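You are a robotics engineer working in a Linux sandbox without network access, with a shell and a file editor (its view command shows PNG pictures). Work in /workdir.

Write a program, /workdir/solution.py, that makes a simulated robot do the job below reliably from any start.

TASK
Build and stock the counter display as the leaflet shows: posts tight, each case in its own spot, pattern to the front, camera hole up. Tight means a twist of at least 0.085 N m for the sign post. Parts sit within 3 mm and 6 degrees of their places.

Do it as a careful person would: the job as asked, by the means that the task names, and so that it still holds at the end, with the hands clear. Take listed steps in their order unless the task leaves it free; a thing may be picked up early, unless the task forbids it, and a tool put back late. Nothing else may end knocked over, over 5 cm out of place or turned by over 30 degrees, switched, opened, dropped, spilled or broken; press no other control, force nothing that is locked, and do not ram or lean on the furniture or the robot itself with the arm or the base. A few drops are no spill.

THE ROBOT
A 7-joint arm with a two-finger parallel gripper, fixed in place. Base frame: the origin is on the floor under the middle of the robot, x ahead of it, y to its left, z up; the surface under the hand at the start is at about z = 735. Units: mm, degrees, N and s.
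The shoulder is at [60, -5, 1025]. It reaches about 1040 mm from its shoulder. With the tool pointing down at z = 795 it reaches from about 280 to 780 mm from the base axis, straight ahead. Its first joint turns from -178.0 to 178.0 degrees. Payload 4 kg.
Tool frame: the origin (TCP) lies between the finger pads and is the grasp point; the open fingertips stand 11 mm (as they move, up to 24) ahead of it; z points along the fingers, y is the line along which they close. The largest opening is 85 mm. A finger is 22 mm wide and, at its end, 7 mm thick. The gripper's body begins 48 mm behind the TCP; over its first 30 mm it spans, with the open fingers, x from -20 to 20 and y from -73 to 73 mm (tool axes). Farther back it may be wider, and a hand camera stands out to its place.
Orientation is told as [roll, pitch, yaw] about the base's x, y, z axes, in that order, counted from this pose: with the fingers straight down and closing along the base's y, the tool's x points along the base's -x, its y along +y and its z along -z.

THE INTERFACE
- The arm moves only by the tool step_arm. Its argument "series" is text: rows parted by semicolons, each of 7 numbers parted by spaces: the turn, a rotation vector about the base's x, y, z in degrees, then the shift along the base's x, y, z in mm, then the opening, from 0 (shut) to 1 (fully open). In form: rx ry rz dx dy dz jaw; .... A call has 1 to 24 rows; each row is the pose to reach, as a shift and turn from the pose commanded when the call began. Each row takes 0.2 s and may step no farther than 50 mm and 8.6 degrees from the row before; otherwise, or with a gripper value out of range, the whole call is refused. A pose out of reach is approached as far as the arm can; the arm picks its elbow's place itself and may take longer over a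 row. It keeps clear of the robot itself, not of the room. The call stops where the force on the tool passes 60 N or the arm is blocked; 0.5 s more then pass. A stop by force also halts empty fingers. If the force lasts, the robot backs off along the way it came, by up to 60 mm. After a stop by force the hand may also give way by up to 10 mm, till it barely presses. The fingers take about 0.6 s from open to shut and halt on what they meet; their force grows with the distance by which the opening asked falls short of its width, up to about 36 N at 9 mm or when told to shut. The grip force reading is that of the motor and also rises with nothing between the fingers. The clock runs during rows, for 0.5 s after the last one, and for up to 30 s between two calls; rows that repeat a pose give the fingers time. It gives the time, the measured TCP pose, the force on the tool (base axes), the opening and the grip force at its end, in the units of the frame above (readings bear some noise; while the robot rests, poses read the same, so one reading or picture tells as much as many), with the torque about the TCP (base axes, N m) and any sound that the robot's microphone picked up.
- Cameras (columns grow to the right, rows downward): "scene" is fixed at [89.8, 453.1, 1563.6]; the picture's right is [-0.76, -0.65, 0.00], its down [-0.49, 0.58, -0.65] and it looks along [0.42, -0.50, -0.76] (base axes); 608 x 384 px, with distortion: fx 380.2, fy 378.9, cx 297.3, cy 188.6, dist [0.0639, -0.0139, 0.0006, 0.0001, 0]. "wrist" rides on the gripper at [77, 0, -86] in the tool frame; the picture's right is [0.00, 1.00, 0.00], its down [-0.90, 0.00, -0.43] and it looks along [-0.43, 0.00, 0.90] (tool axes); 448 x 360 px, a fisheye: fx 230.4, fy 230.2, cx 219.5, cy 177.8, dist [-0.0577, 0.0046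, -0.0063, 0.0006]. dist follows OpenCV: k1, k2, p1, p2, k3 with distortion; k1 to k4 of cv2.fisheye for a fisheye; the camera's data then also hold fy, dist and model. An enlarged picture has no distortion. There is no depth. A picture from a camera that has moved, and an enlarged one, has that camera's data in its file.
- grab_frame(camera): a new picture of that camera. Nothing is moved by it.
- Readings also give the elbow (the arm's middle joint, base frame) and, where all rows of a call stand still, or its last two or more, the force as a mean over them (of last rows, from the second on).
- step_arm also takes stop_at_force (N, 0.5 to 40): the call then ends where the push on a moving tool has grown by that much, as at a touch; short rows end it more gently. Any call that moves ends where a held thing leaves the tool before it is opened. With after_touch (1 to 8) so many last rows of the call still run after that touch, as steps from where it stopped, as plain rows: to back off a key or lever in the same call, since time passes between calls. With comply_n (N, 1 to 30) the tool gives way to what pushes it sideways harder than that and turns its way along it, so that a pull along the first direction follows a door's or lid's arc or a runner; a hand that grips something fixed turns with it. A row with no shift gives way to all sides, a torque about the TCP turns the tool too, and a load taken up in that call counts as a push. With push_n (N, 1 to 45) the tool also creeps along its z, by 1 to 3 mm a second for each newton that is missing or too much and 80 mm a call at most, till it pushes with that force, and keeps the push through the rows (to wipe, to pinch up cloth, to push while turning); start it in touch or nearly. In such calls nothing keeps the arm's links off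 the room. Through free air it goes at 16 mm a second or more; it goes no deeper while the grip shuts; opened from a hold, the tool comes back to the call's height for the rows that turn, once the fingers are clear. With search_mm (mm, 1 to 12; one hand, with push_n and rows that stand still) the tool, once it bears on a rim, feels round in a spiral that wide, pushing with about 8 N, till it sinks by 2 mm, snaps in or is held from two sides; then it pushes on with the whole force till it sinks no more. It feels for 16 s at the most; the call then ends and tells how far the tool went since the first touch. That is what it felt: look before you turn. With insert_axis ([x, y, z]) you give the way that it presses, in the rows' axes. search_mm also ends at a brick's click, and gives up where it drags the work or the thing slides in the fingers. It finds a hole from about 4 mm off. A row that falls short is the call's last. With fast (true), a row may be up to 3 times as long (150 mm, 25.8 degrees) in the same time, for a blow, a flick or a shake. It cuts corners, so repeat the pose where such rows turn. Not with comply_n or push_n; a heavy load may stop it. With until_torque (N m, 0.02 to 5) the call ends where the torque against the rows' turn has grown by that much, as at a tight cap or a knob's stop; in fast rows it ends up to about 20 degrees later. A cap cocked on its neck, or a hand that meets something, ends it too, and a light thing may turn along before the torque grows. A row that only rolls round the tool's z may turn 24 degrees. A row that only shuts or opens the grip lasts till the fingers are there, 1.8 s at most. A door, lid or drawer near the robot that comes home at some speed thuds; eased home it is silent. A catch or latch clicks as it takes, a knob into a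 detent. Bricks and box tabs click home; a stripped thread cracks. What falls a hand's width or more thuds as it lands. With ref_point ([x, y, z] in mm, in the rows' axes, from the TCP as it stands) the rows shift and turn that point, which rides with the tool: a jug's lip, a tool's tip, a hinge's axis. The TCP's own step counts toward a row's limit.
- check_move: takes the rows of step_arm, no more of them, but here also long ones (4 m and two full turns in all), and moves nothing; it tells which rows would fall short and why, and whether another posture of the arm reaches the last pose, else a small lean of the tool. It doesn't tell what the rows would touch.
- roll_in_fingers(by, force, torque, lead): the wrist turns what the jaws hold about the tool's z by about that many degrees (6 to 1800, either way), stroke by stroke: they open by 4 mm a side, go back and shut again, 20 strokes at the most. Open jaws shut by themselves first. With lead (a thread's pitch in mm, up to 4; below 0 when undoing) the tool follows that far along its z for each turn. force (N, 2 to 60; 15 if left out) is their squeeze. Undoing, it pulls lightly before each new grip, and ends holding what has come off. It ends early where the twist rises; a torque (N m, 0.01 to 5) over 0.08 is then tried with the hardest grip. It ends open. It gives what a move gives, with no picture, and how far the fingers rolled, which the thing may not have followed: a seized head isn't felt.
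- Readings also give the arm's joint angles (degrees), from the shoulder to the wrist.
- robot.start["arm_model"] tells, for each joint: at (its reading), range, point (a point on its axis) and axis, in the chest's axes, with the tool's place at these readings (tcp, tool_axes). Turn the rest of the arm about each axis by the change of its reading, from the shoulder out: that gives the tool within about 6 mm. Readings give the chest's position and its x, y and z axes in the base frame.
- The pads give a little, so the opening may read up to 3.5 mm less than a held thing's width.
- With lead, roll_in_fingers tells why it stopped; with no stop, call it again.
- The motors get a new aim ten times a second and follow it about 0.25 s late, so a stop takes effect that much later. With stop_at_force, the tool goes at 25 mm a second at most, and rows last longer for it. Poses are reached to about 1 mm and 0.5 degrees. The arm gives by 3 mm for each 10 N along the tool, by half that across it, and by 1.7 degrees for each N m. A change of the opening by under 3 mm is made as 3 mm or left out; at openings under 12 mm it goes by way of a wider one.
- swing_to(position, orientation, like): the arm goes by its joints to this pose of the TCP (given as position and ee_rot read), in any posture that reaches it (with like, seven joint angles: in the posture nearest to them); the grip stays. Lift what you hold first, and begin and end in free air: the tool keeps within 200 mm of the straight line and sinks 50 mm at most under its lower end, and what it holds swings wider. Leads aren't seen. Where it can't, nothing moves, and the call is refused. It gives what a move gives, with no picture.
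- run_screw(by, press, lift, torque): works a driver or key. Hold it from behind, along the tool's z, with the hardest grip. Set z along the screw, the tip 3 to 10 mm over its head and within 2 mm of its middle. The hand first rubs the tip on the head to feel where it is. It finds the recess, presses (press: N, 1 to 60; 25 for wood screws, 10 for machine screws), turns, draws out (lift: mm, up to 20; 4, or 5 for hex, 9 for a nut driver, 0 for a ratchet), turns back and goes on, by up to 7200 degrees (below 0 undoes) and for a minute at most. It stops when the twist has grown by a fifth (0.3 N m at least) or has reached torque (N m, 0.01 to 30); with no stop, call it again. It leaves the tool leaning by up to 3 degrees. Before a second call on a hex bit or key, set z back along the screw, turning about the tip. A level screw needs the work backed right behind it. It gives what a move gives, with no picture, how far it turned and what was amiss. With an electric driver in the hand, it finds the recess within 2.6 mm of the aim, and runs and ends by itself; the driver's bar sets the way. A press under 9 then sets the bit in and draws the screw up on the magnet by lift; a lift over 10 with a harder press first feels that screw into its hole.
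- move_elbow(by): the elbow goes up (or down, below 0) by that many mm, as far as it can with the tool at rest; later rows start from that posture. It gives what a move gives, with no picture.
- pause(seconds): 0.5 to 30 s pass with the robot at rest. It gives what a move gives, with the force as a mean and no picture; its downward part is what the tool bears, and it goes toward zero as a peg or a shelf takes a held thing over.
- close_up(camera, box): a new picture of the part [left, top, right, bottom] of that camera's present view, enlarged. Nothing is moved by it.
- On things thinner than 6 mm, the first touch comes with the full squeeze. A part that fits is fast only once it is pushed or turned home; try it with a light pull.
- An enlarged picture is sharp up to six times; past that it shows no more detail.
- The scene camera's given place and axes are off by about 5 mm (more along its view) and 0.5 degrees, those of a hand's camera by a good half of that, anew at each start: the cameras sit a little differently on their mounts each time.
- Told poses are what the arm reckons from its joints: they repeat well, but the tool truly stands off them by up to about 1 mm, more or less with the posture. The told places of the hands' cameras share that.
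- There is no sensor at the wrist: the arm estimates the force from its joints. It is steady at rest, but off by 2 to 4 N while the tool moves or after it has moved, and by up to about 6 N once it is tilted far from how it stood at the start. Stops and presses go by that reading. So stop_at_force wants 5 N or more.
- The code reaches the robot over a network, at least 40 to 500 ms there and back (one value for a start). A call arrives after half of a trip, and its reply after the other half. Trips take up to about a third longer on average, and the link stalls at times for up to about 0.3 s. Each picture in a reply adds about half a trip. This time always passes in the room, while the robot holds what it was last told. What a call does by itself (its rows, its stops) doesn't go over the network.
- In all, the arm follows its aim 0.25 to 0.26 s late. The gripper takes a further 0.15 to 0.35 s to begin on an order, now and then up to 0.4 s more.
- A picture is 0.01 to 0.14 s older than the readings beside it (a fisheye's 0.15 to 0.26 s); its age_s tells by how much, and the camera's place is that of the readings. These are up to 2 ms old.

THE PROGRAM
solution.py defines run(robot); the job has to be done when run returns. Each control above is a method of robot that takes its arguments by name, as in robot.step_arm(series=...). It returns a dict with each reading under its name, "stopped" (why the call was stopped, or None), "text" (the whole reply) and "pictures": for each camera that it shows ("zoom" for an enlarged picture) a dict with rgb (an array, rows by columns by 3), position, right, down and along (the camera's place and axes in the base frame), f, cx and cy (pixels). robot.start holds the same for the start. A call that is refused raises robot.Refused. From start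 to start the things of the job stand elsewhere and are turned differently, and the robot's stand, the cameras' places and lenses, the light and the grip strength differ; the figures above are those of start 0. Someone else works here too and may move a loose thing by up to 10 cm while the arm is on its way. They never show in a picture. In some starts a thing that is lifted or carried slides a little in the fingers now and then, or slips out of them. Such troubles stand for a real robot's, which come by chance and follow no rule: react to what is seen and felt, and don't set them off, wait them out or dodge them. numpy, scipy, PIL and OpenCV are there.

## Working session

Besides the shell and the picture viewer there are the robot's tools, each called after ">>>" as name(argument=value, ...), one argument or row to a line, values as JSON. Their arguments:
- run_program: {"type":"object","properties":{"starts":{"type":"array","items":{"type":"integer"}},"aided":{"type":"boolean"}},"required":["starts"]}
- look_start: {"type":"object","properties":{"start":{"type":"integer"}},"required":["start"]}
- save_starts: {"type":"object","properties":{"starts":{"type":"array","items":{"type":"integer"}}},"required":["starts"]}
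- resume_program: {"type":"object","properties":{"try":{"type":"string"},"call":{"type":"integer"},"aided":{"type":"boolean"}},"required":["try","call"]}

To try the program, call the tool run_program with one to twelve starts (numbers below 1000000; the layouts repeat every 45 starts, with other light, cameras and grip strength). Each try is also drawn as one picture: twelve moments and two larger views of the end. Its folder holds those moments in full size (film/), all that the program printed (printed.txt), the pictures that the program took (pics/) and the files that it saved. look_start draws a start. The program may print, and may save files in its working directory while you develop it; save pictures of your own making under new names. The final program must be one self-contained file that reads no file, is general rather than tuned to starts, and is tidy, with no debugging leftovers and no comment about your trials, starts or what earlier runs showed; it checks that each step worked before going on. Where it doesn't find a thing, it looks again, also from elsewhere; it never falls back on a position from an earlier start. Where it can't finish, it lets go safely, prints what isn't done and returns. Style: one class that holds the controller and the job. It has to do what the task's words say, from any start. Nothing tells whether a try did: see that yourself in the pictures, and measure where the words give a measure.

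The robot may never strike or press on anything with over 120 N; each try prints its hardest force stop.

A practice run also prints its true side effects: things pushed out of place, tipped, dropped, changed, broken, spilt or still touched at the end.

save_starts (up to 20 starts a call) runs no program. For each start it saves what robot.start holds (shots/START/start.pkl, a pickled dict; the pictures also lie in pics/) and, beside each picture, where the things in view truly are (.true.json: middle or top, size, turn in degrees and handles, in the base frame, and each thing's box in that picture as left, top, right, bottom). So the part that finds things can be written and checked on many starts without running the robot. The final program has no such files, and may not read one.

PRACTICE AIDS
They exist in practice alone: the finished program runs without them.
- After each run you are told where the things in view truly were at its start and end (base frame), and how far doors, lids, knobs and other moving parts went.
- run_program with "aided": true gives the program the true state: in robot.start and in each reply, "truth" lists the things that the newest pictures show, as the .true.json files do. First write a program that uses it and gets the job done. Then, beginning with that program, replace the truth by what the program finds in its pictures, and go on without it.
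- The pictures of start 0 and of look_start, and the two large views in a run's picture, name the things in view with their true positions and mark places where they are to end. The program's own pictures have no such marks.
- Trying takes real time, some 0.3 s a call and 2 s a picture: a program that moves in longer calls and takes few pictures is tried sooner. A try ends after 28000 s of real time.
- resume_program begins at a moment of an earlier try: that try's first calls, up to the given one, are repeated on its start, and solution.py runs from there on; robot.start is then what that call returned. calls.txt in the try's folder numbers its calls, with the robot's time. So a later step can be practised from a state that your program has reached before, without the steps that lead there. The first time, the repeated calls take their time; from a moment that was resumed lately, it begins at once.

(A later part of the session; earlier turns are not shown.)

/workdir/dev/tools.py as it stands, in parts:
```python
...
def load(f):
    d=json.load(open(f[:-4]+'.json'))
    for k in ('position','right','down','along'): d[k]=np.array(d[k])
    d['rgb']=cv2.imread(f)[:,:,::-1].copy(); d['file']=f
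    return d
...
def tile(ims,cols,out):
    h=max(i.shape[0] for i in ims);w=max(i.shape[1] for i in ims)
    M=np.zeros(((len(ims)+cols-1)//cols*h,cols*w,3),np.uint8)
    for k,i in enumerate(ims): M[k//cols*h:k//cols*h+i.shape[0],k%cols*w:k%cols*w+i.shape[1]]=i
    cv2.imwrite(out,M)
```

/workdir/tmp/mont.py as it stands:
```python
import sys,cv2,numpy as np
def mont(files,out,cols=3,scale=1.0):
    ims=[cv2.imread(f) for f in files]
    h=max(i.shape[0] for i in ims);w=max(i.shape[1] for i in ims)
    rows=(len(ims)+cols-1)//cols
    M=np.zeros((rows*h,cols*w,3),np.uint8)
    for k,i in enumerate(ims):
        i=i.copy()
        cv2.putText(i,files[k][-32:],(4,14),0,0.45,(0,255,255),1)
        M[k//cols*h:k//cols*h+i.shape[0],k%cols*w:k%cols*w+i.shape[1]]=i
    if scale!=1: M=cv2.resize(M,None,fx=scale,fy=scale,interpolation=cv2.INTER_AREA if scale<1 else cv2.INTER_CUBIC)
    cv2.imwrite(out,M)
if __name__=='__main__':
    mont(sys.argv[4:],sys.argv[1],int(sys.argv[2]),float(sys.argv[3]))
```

View /workdir/start0/pics/000_scene.png

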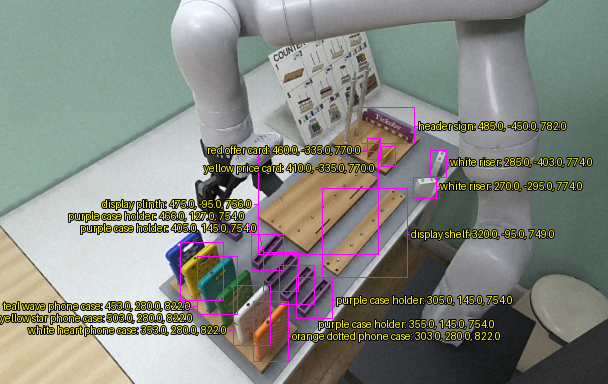

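View /workdir/start0/pics/000_wrist.png

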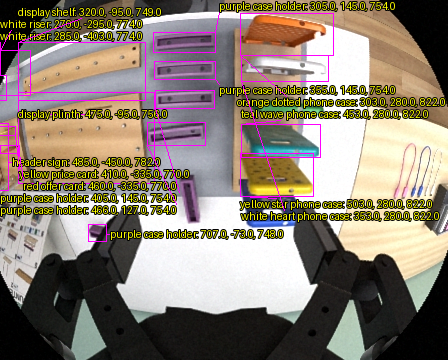

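```bash
cd /workdir; ls runs/005_start0/pics runs/004_start9/pics runs/006_start1/pics | head -150; cat shots/0/pics/*scene.true.json | head -c 3500; ls shots/0/pics
```

```text
runs/004_start9/pics:
000_scene.json
000_scene.png
000_wrist.json
000_wrist.png
004_wrist.json
004_wrist.png
005_zoom.json
005_zoom.png
006_zoom.json
006_zoom.png
007_zoom.json
007_zoom.png
008_zoom.json
008_zoom.png
010_zoom.json
010_zoom.png
011_zoom.json
011_zoom.png
012_zoom.json
012_zoom.png
013_zoom.json
013_zoom.png
014_zoom.json
014_zoom.png
015_zoom.json
015_zoom.png
016_zoom.json
016_zoom.png
017_zoom.json
017_zoom.png
018_zoom.json
018_zoom.png
019_zoom.json
019_zoom.png
020_zoom.json
020_zoom.png

runs/005_start0/pics:
000_scene.json
000_scene.png
000_wrist.json
000_wrist.png
003_wrist.json
003_wrist.png
004_zoom.json
004_zoom.png
005_zoom.json
005_zoom.png
006_zoom.json
006_zoom.png
007_zoom.json
007_zoom.png
010_wrist.json
010_wrist.png
011_zoom.json
011_zoom.png
012_zoom.json
012_zoom.png
013_zoom.json
013_zoom.png
014_zoom.json
014_zoom.png
017_wrist.json
017_wrist.png
018_zoom.json
018_zoom.png
019_zoom.json
019_zoom.png
021_wrist.json
021_wrist.png
022_zoom.json
022_zoom.png
023_zoom.json
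023_zoom.png
026_wrist.json
026_wrist.png
027_zoom.json
027_zoom.png
028_zoom.json
028_zoom.png
029_zoom.json
029_zoom.png
030_zoom.json
030_zoom.png
032_wrist.json
032_wrist.png
033_zoom.json
033_zoom.png
034_zoom.json
034_zoom.png
035_zoom.json
035_zoom.png
041_wrist.json
041_wrist.png
042_zoom.json
042_zoom.png
043_zoom.json
043_zoom.png
044_zoom.json
044_zoom.png
048_wrist.json
048_wrist.png
049_zoom.json
049_zoom.png
050_zoom.json
050_zoom.png
051_zoom.json
051_zoom.png
052_zoom.json
052_zoom.png
053_zoom.json
053_zoom.png
054_zoom.json
054_zoom.png

runs/006_start1/pics:
000_scene.json
000_scene.png
000_wrist.json
000_wrist.png
002_zoom.json
002_zoom.png
005_zoom.json
005_zoom.png
008_zoom.json
008_zoom.png
009_wrist.json
009_wrist.png
013_zoom.json
013_zoom.png
014_wrist.json
014_wrist.png
017_zoom.json
017_zoom.png
018_wrist.json
018_wrist.png
022_zoom.json
022_zoom.png
023_wrist.json
023_wrist.png
026_zoom.json
026_zoom.png
027_wrist.json
027_wrist.png
030_zoom.json
030_zoom.png
032_zoom.json
032_zoom.png
{"time_s": 0.0, "things": [{"name": "display plinth", "centre": [475.0, -95.0, 756.0], "size": [320.0, 170.0, 30.0], "yaw": -90.0, "tilt": 0, "foot_top_z": [741.0, 771.0], "box": [258, 151, 378, 254]}, {"name": "white riser", "centre": [285.0, -403.0, 774.0], "size": [18.0, 46.0, 67.0], "yaw": -167.0, "tilt": 0, "foot_top_z": [741.0, 808.0], "box": [430, 150, 446, 177]}, {"name": "white riser", "centre": [270.0, -295.0, 774.0], "size": [18.0, 46.0, 67.0], "yaw": -40.0, "tilt": 0, "foot_top_z": [741.0, 808.0], "box": [413, 177, 436, 198]}, {"name": "display shelf", "centre": [320.0, -95.0, 749.0], "size": [320.0, 46.0, 17.0], "yaw": -90.0, "tilt": 0, "foot_top_z": [741.0, 758.0], "box": [322, 188, 407, 277]}, {"name": "header sign", "centre": [485.0, -450.0, 782.0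], "size": [185.0, 15.0, 50.0], "yaw": 0.0, "tilt": 0, "foot_top_z": [757.0, 807.0], "box": [361, 107, 414, 143]}, {"name": "yellow price card", "centre": [410.0, -335.0, 770.0], "size": [60.0, 3.0, 46.0], "yaw": -90.0, "tilt": 0, "foot_top_z": [747.0, 793.0], "box": [381, 146, 395, 166]}, {"name": "red offer card", "centre": [460.0, -335.0, 770.0], "size": [60.0, 3.0, 46.0], "yaw": -90.0, "tilt": 0, "foot_top_z": [747.0, 793.0], "box": [367, 138, 380, 159]}, {"name": "purple case holder", "centre": [305.0, 145.0, 754.0], "size": [95.0, 24.0, 26.0], "yaw": -90.0, "tilt": 0, "foot_top_z": [741.0, 767.0], "box": [296, 277, 332, 318]}, {"name": "teal wave phone case", "centre": [453.0, 280.0, 822.0], "size": [86.0, 149.0, 12.0], "yaw": -90.0, "tilt": 92, "foot_top_z": [747.0, 896.0], "box": [197, 256, 237, 314]}, {"name": "purple case holder", "centre": [355.0, 145.0, 754.0], "size": [95.0, 24.0, 26.0], "yaw": -90.0, "tilt": 0, "foot_top_z": [741.0, 767.0], "box": [279, 265, 314, 304]}, {"name": "orange dotted phone case", "centre": [303.0, 280.0, 822.0], "size": [86.0, 149.0, 12.0], "yaw": -90.0, "tilt": 92, "foot_top_z": [747.0, 896.0], "box": [253, 301, 288, 361]}, {"name": "purple case holder", "centre": [405.0, 145.0, 754.0], "size": [95.0, 24.0, 26.0], "yaw": -90.0, "tilt": 0, "foot_top_z": [741.0, 767.0], "box": [263, 252, 298, 291]}, {"name": "yellow star phone case", "centre": [503.0, 280.0, 822.0], "size": [86.0, 149.0, 12.0], "yaw": -90.0, "tilt": 92, "foot_top_z": [747.0, 896.0], "box": [180, 242, 223, 300]}, {"name": "purple case holder", "centre": [466.0, 127.0, 754.0], "size": [95.0, 24.0, 26.0], "yaw": 95.0, "tilt": 0, "foot_top_z": [741.0, 767.0], "box": [251, 234, 283, 270]}, {"name": "white heart phone case", "centre": [353.0, 280.0, 822.0], "size": [86.0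, 149.0, 12.0], "yaw": -90.0, "tilt": 92, "foot_top_z": [747.0, 896.0], "box": [233, 285, 270, 345]}, {"name": "purple case holder", "centre": [707.0, -73.0, 748.0], "size": [95.0, 24.0, 26.0], "yaw": 80.0, "tilt": 0, "foot_top_z": [735.0, 761.0]}]}000_scene.json
000_scene.png
000_scene.true.json
000_wrist.json
000_wrist.png
000_wrist.true.json
```

```bash
cd /workdir; python tmp/mont.py tmp/a.png 4 1.0 runs/005_start0/pics/0{04,05,06,07,11,12,13,14,18,19,22,23}_zoom.png; python tmp/mont.py tmp/b.png 4 1.0 runs/005_start0/pics/0{27,28,29,30,33,34,35,42,43,44,49,50}_zoom.png
```

```text
(no output)
```

View /workdir/tmp/a.png

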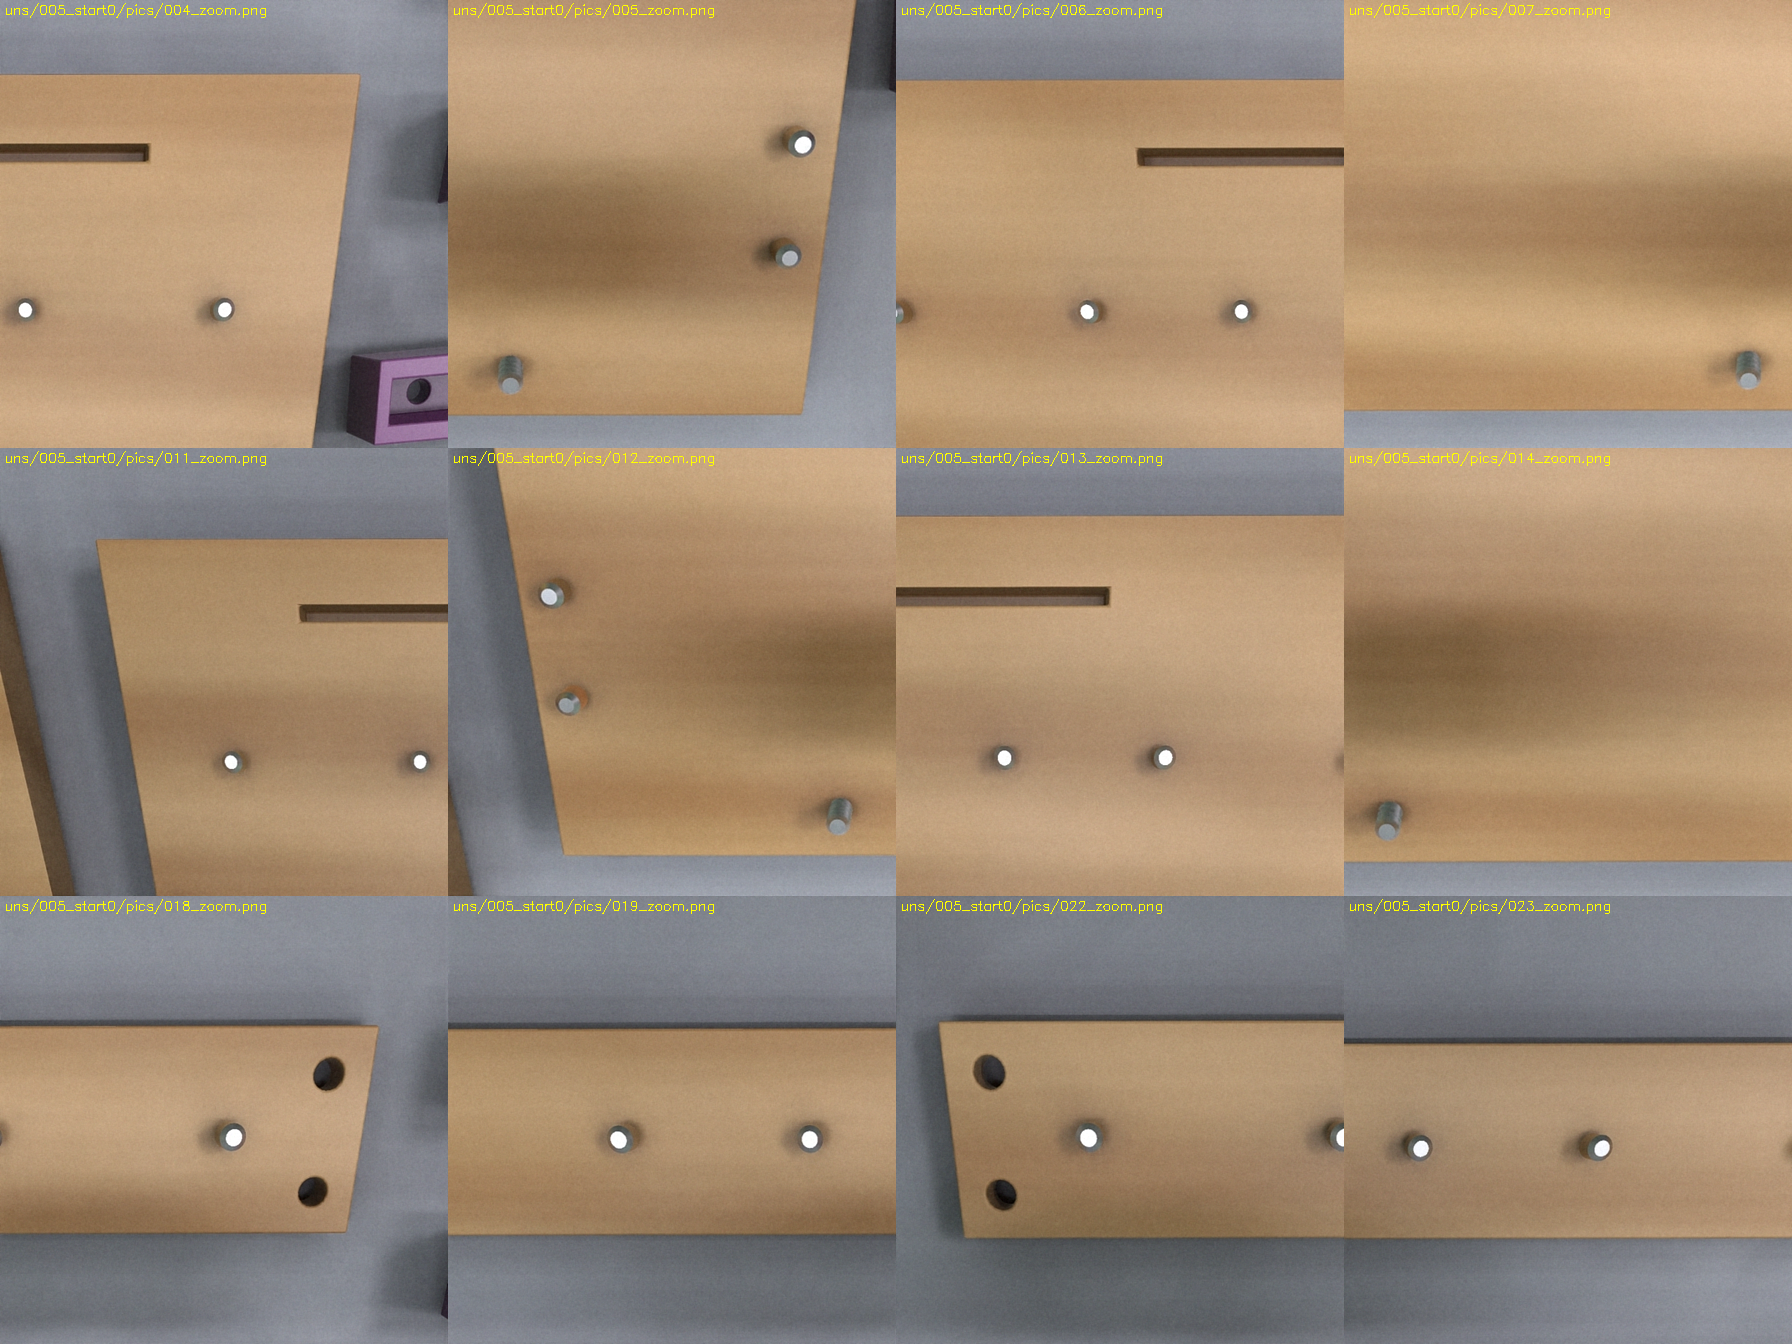

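View /workdir/tmp/b.png

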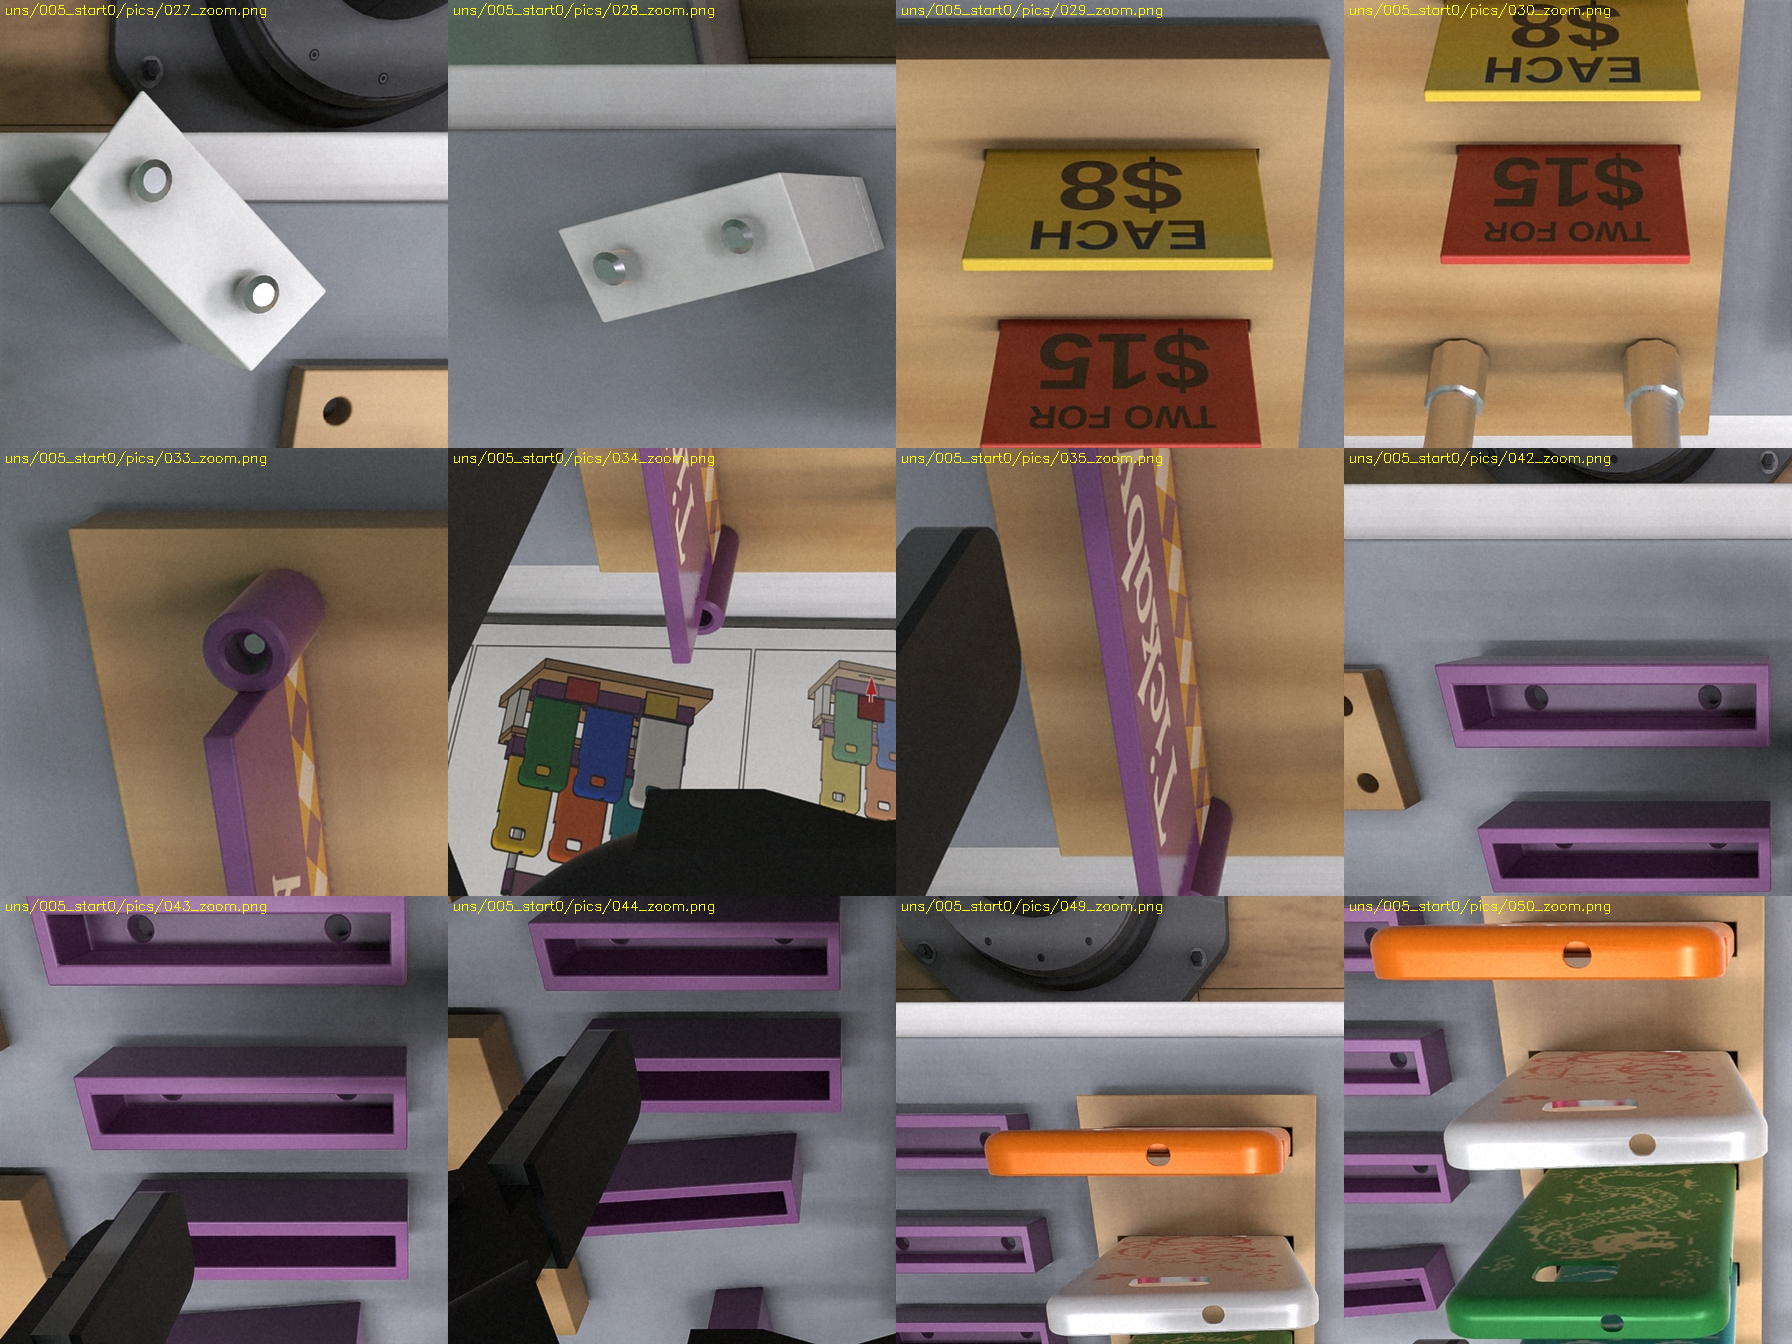

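```bash
cd /workdir; python tmp/mont.py tmp/a.png 4 1.0 runs/004_start9/pics/0{05,06,07,08,10,11,12,13,14,15,16,17}_zoom.png; cd dev; python -c "
import pickle,cv2,numpy as np
from tools import tile
L=pickle.load(open('../runs/007_start0/log.pkl','rb'))
for i,d in enumerate(L): print(i,d['tag'],np.round(d['last']['position']),np.round(d['last']['ee_rot']))
tile([d['rgb'][:,:,::-1] for d in L if d['tag'] in('post','sign','tray')][:12],4,'../tmp/b.png')
"
```

```text
0 pl [475. -95. 960.] [  -0.   -0. -180.]
1 pl [475. -95. 960.] [-0. -0. 90.]
2 pl [475. -95. 960.] [-0.  0. 45.]
3 pl [475. -95. 960.] [  0.   0. 135.]
4 pl [475. -95. 960.] [   0.    0. -135.]
5 pl [476. -95. 960.] [  0.   0. -45.]
6 pl [475. -95. 960.] [ -0.   0. -90.]
7 fing [475. -95. 960.] [  -0.   -0. -180.]
8 fing [475. -95. 960.] [  -0.   -0. -180.]
9 fing [475. -95. 960.] [  -0.   -0. -180.]
10 fing [475. -95. 960.] [  -0.   -0. -180.]
11 pl [ 430.  -95. 1000.] [   0.   25. -180.]
12 post [ 480. -210. 1020.] [ -0. -35. -90.]
13 post [ 480. -210. 1020.] [ -0. -35. -90.]
14 post [ 480. -210. 1020.] [ -0. -35. -90.]
15 sign [ 480. -210. 1020.] [ -0. -35. -90.]
16 tray [ 480. -210. 1020.] [ -0. -35. -90.]
17 post [ 420. -330. 1100.] [  -0.   -0. -180.]
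18 post [ 400. -400. 1080.] [ -0.  -0. 135.]
19 post [ 400. -400. 1080.] [ -0.  -0. 135.]
20 holder [400. 130. 900.] [ 0.  0. 90.]
21 holder [355. 130. 900.] [ 0.  0. 90.]
22 case [ 355.  279. 1001.] [ 0.  0. 90.]
23 case [ 354.  280. 1001.] [  0.   0. 180.]
24 case [ 354.  280. 1001.] [  0.   0. 180.]
25 case [560. 280. 999.] [  0.   0. 180.]
```

View /workdir/tmp/a.png

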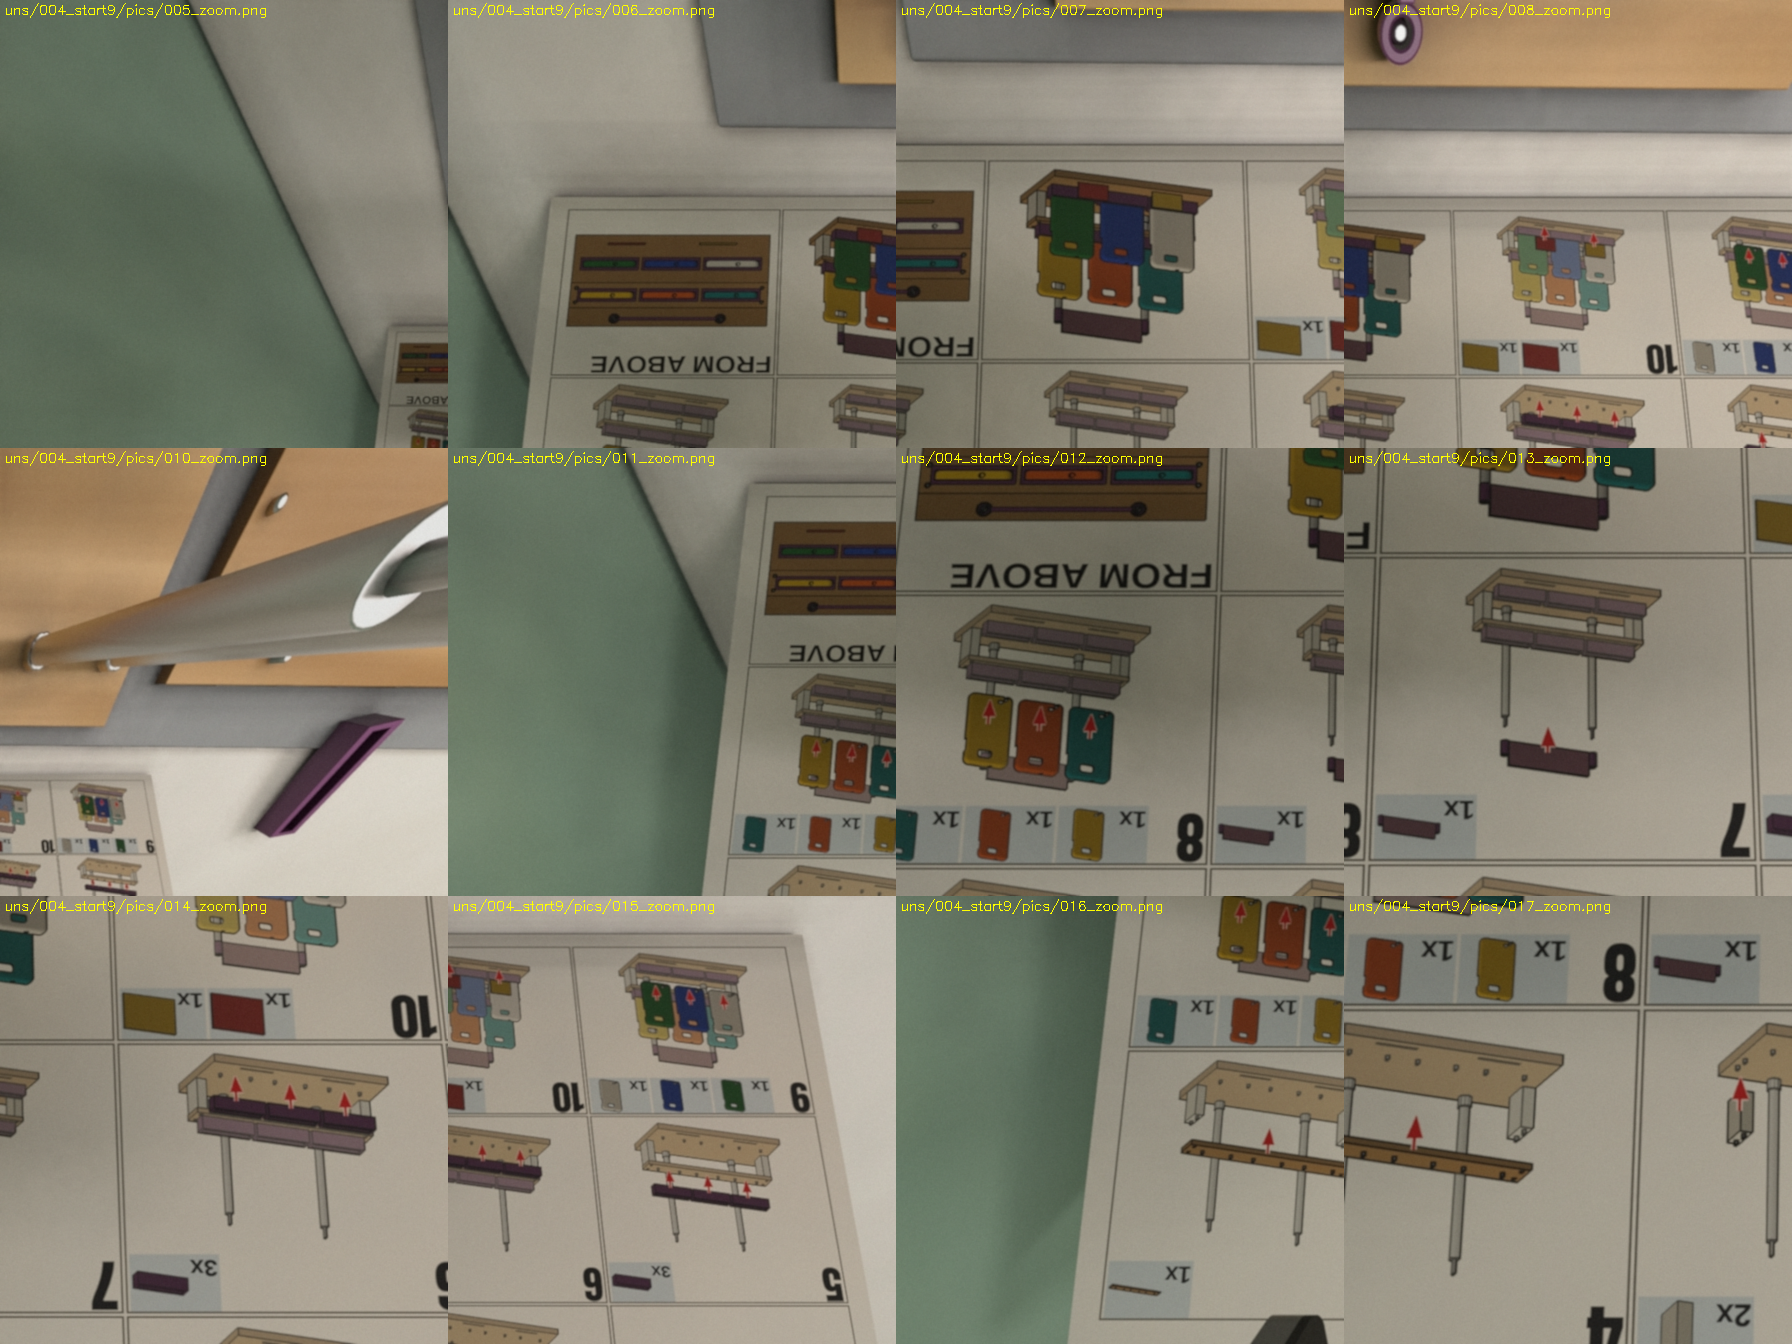

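View /workdir/tmp/b.png

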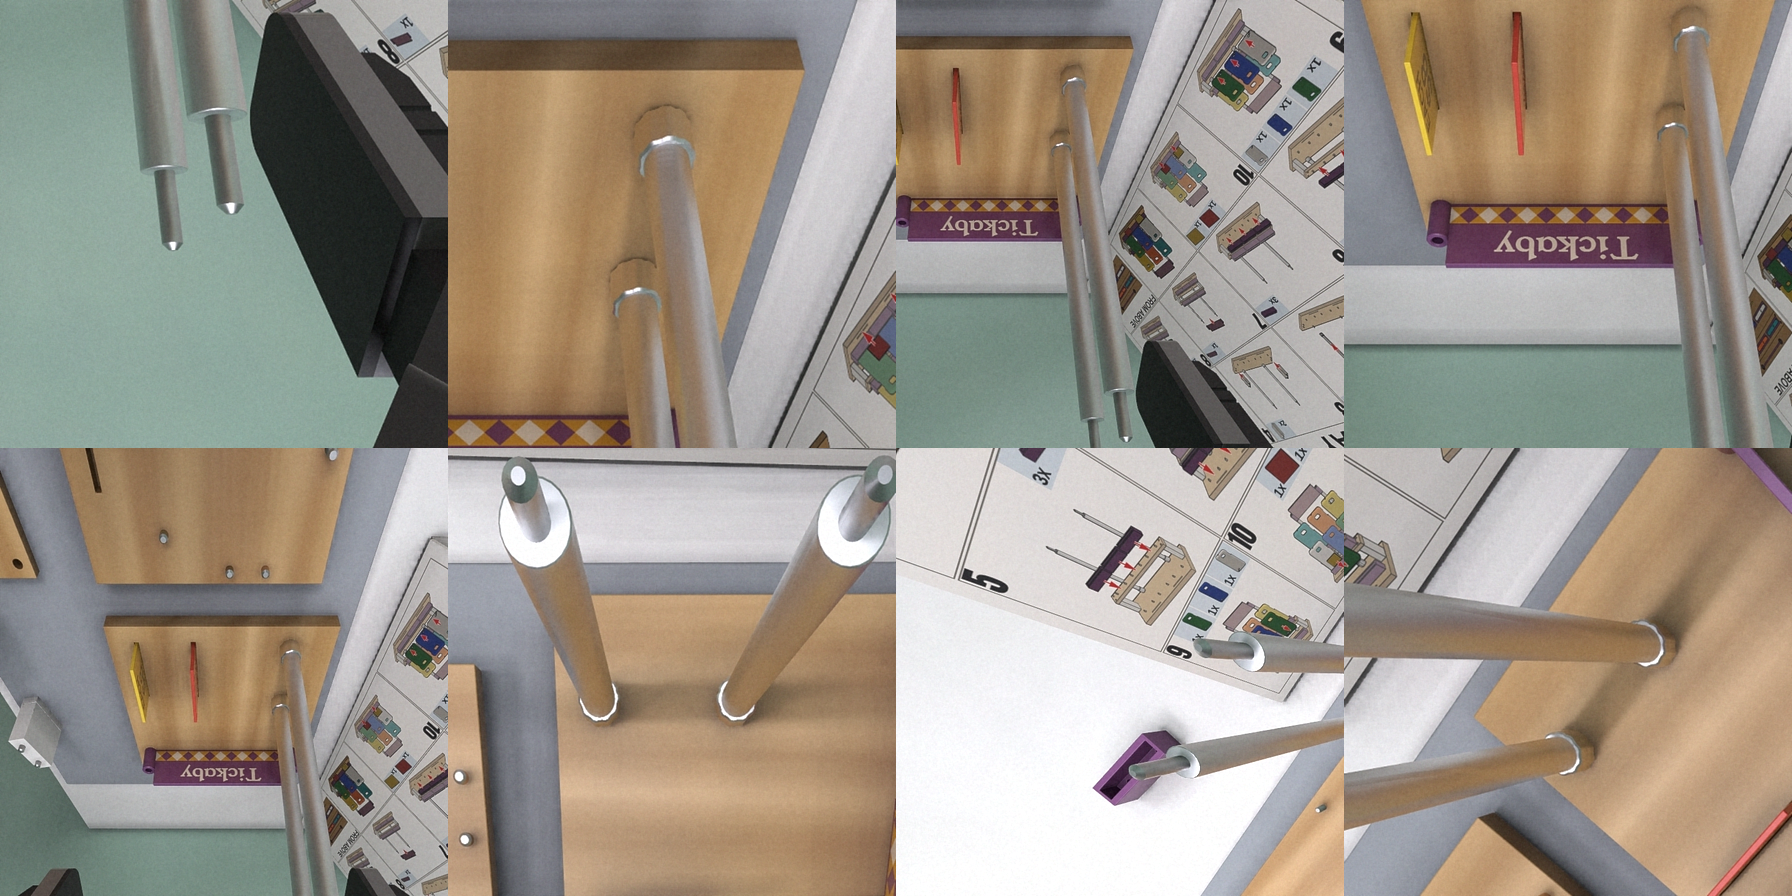

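```bash
cd /workdir; python - <<'E'
import pickle,json,numpy as np
np.set_printoptions(precision=2,suppress=True,linewidth=170)
for s in range(20):
    d=pickle.load(open(f'shots/{s}/start.pkl','rb'))
    th={}
    for c in('scene','wrist'):
        for t in json.load(open(f'shots/{s}/pics/000_{c}.true.json'))['things']: th[t['name']]=t
    p=th.get('display plinth'); sh=th.get('display shelf'); sg=th.get('header sign')
    print(s,d['position'],d['ee_rot'],d['chest position'],'pl',p and (p['centre'],p['yaw']),'sh',sh and (sh['centre'],sh['yaw']),'sign',sg and (sg['centre'],sg['yaw']))
d=pickle.load(open('shots/0/start.pkl','rb'))
print(d['arm_model']); w=d['pictures']['wrist']; print({k:v for k,v in w.items() if k!='rgb'})
L=pickle.load(open('runs/007_start0/log.pkl','rb')); print({k:v for k,v in L[12].items() if k!='rgb'})
E
cat runs/007_start0/calls.txt | head -20
```

```text
0 [441.5, 199.9, 1048.3] [0.0, 0.0, 0.0] [0.2, 0.1, 1024.8] pl ([475.0, -95.0, 756.0], -90.0) sh ([320.0, -95.0, 749.0], -90.0) sign ([485.0, -450.0, 782.0], 0.0)
1 [61.9, 371.2, 1119.3] [0.0, 0.0, 0.1] [0.2, -0.2, 1024.8] pl ([371.0, 379.0, 756.0], -45.0) sh ([260.0, 270.0, 749.0], -45.0) sign ([627.0, 133.0, 782.0], 45.0)
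2 [174.0, 425.7, 1084.3] [0.0, 0.0, 0.0] [0.0, -0.1, 1024.7] pl ([438.0, 375.0, 756.0], -45.0) sh ([329.0, 265.0, 749.0], -45.0) sign ([697.0, 131.0, 782.0], 45.0)
3 [482.4, 249.7, 1045.1] [0.0, 0.0, 0.1] [-0.1, 0.0, 1024.8] pl ([483.0, -170.0, 756.0], -90.0) sh ([315.0, -177.0, 749.0], -89.0) sign ([491.0, -525.0, 782.0], 0.0)
4 [24.1, 375.3, 1068.0] [0.0, -0.1, 0.0] [0.0, 0.0, 1024.9] pl ([444.0, 317.0, 756.0], -33.0) sh ([329.0, 194.0, 749.0], -45.0) sign ([697.0, 60.0, 782.0], 45.0)
5 [342.1, 156.0, 1137.6] [-0.1, 0.0, 0.1] [-0.0, -0.1, 1024.8] pl ([368.0, 375.0, 756.0], -45.0) sh ([258.0, 265.0, 749.0], -45.0) sign ([626.0, 131.0, 782.0], 45.0)
6 [353.7, 241.2, 1099.4] [0.0, 0.0, 0.0] [-0.0, -0.0, 1024.8] pl ([471.0, 358.0, 756.0], -45.0) sh ([362.0, 248.0, 749.0], -45.0) sign ([730.0, 115.0, 782.0], 45.0)
7 [449.6, 23.7, 1039.4] [0.0, 0.0, 0.0] [-0.0, 0.1, 1024.8] pl ([475.0, -145.0, 756.0], -90.0) sh ([320.0, -145.0, 749.0], -90.0) sign ([485.0, -500.0, 782.0], 0.0)
8 [455.0, 297.7, 1069.7] [0.1, -0.1, 0.0] [0.1, -0.1, 1025.0] pl ([403.0, 410.0, 756.0], -45.0) sh ([293.0, 301.0, 749.0], -45.0) sign ([661.0, 166.0, 782.0], 45.0)
9 [457.8, -38.1, 1094.3] [-0.1, 0.1, 0.0] [0.0, 0.0, 1024.6] pl ([483.0, 45.0, 756.0], -90.0) sh ([328.0, 46.0, 749.0], -90.0) sign ([490.0, -310.0, 782.0], 0.0)
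10 [71.5, 421.3, 1053.1] [0.0, 0.0, 0.0] [0.1, 0.0, 1024.8] pl ([474.0, 339.0, 756.0], -45.0) sh ([364.0, 230.0, 749.0], -45.0) sign ([732.0, 95.0, 782.0], 45.0)
11 [455.3, -297.4, 1037.6] [-0.1, -0.1, 0.1] [0.1, 0.1, 1024.7] pl ([425.0, 5.0, 756.0], -90.0) sh ([270.0, 5.0, 749.0], -90.0) sign ([435.0, -350.0, 782.0], 0.0)
12 [367.1, 277.1, 1042.3] [0.0, 0.0, 0.0] [0.1, -0.0, 1024.9] pl ([332.0, 410.0, 756.0], -45.0) sh ([223.0, 301.0, 749.0], -45.0) sign ([590.0, 166.0, 782.0], 45.0)
13 [544.1, 136.1, 1069.6] [0.0, 0.0, 0.0] [-0.2, 0.1, 1024.8] pl ([475.0, -95.0, 756.0], -90.0) sh ([320.0, -95.0, 749.0], -90.0) sign ([485.0, -450.0, 782.0], 0.0)
14 [376.4, 7.0, 1142.5] [0.2, -0.1, 0.3] [0.1, -0.2, 1024.7] pl ([480.0, 279.0, 756.0], -45.0) sh ([370.0, 170.0, 749.0], -45.0) sign ([738.0, 35.0, 782.0], 45.0)
15 [439.1, -137.6, 1134.3] [-0.1, 0.0, 0.0] [-0.0, -0.0, 1024.7] pl ([425.0, -145.0, 756.0], -90.0) sh ([294.0, -152.0, 749.0], -91.0) sign ([435.0, -500.0, 782.0], 0.0)
16 [411.8, 89.3, 1143.2] [-0.1, 0.2, -0.1] [0.0, 0.1, 1024.9] pl ([439.0, 316.0, 756.0], -45.0) sh ([329.0, 206.0, 749.0], -45.0) sign ([697.0, 71.0, 782.0], 45.0)
17 [445.2, 311.4, 1042.5] [0.0, 0.1, 0.0] [0.0, -0.1, 1024.9] pl ([475.0, -95.0, 756.0], -90.0) sh ([327.0, -124.0, 749.0], -97.0) sign ([485.0, -450.0, 782.0], 0.0)
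18 [267.2, 265.0, 1132.8] [0.0, 0.0, -0.1] [0.1, -0.0, 1024.8] pl ([441.0, 383.0, 756.0], -45.0) sh ([332.0, 273.0, 749.0], -45.0) sign ([700.0, 139.0, 782.0], 45.0)
19 [422.7, 181.3, 1103.3] [0.0, 0.0, 0.0] [-0.0, -0.0, 1024.8] pl ([403.0, 339.0, 756.0], -45.0) sh ([293.0, 230.0, 749.0], -45.0) sign ([661.0, 95.0, 782.0], 45.0)
{'at': [0.23, 21.64, -39.66, 84.53, 13.87, 78.79, 139.4], 'range': [[-175.0, 175.0], [-126.0, 126.0], [-175.0, 175.0], [2.0, 145.0], [-175.0, 175.0], [-117.0, 117.0], [-175.0, 175.0]], 'point': [[60.0, 0.0, -128.4], [60.0, -5.4, 0.0], [137.6, -11.4, 195.5], [211.4, -6.2, 392.6], [362.9, 131.7, 353.6], [441.7, 199.4, 333.1], [441.6, 199.6, 165.6]], 'axis': [[0.0, 0.0, 1.0], [-0.004, 1.0, 0.0], [-0.3688, -0.0015, -0.9295], [-0.5963, 0.7675, 0.2354], [-0.745, -0.6383, 0.1941], [-0.6506, 0.7594, 0.0003], [-0.0001, -0.0004, 1.0]], 'slides': [False, False, False, False, False, False, False], 'tcp': [441.6, 199.7, 23.6], 'tool_axes': [[-1.0, 0.0002, -0.0001], [0.0002, 1.0, 0.0004], [0.0001, 0.0004, -1.0]]}
{'position': array([ 364.7,  199.8, 1134.6]), 'right': array([-0.,  1.,  0.]), 'down': array([0.9 , 0.  , 0.43]), 'along': array([ 0.43,  0.  , -0.9 ]), 'f': 230.4, 'cx': 219.5, 'cy': 177.8, 'fy': 230.2, 'dist': array([-0.06,  0.  , -0.01,  0.  ]), 'model': 'fisheye', 'age_s': 0.228}
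{'position': array([ 480.8,  -97.3, 1046.2]), 'right': array([ 1.,  0., -0.]), 'down': array([ 0.  , -0.49,  0.87]), 'along': array([-0.  , -0.87, -0.49]), 'f': 876.0, 'cx': -50.1, 'cy': -104.6, 'age_s': 0.255, 'tag': 'post', 'last': {'stopped': None, 'text': "clock: 88.5\nposition: [480.3, -209.6, 1019.8]\nee_rot: [-0.2, -35.1, -89.9]\ncontact_force: [-1.1, 0.5, 0.7]\nmean force: [-1.1, 0.48, 0.7]\nft_torque: [-0.12, -0.25, -0.13]\ngrip_width: 85.0\ngrip_force: 0.0\njoint angles: [-8.7, 20.3, -5.7, 97.6, 41.1, 66.4, 75.0]\nelbow: [203.0, -27.0, 1419.9]\njoints allow a turn about the tool's z of: [340.0, -110.0]\nchest position: [0.2, 0.1, 1024.8]\nchest axes: [[1.0, 0.0, 0.0], [0.0, 1.0, 0.0], [0.0, 0.0, 1.0]]", 'clock': 88.5, 'position': [480.3, -209.6, 1019.8], 'ee_rot': [-0.2, -35.1, -89.9], 'contact_force': [-1.1, 0.5, 0.7], 'mean force': [-1.1, 0.48, 0.7], 'ft_torque': [-0.12, -0.25, -0.13], 'grip_width': 85.0, 'grip_force': 0.0, 'joint angles': [-8.7, 20.3, -5.7, 97.6, 41.1, 66.4, 75.0], 'elbow': [203.0, -27.0, 1419.9], "joints allow a turn about the tool's z of": [340.0, -110.0], 'chest position': [0.2, 0.1, 1024.8], 'chest axes': [[1.0, 0.0, 0.0], [0.0, 1.0, 0.0], [0.0, 0.0, 1.0]]}}
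1 7.4 s swing_to
2 9.1 s step_arm
3 10.0 s step_arm
4 10.2 s close_up
5 13.5 s step_arm
6 14.4 s step_arm
7 14.7 s close_up
8 16.8 s step_arm
9 17.7 s step_arm
10 18.0 s close_up
11 21.2 s step_arm
12 22.1 s step_arm
13 22.4 s close_up
14 25.7 s step_arm
15 26.6 s step_arm
16 26.9 s close_up
17 30.1 s step_arm
18 31.1 s step_arm
19 31.4 s close_up
20 33.4 s step_arm
```

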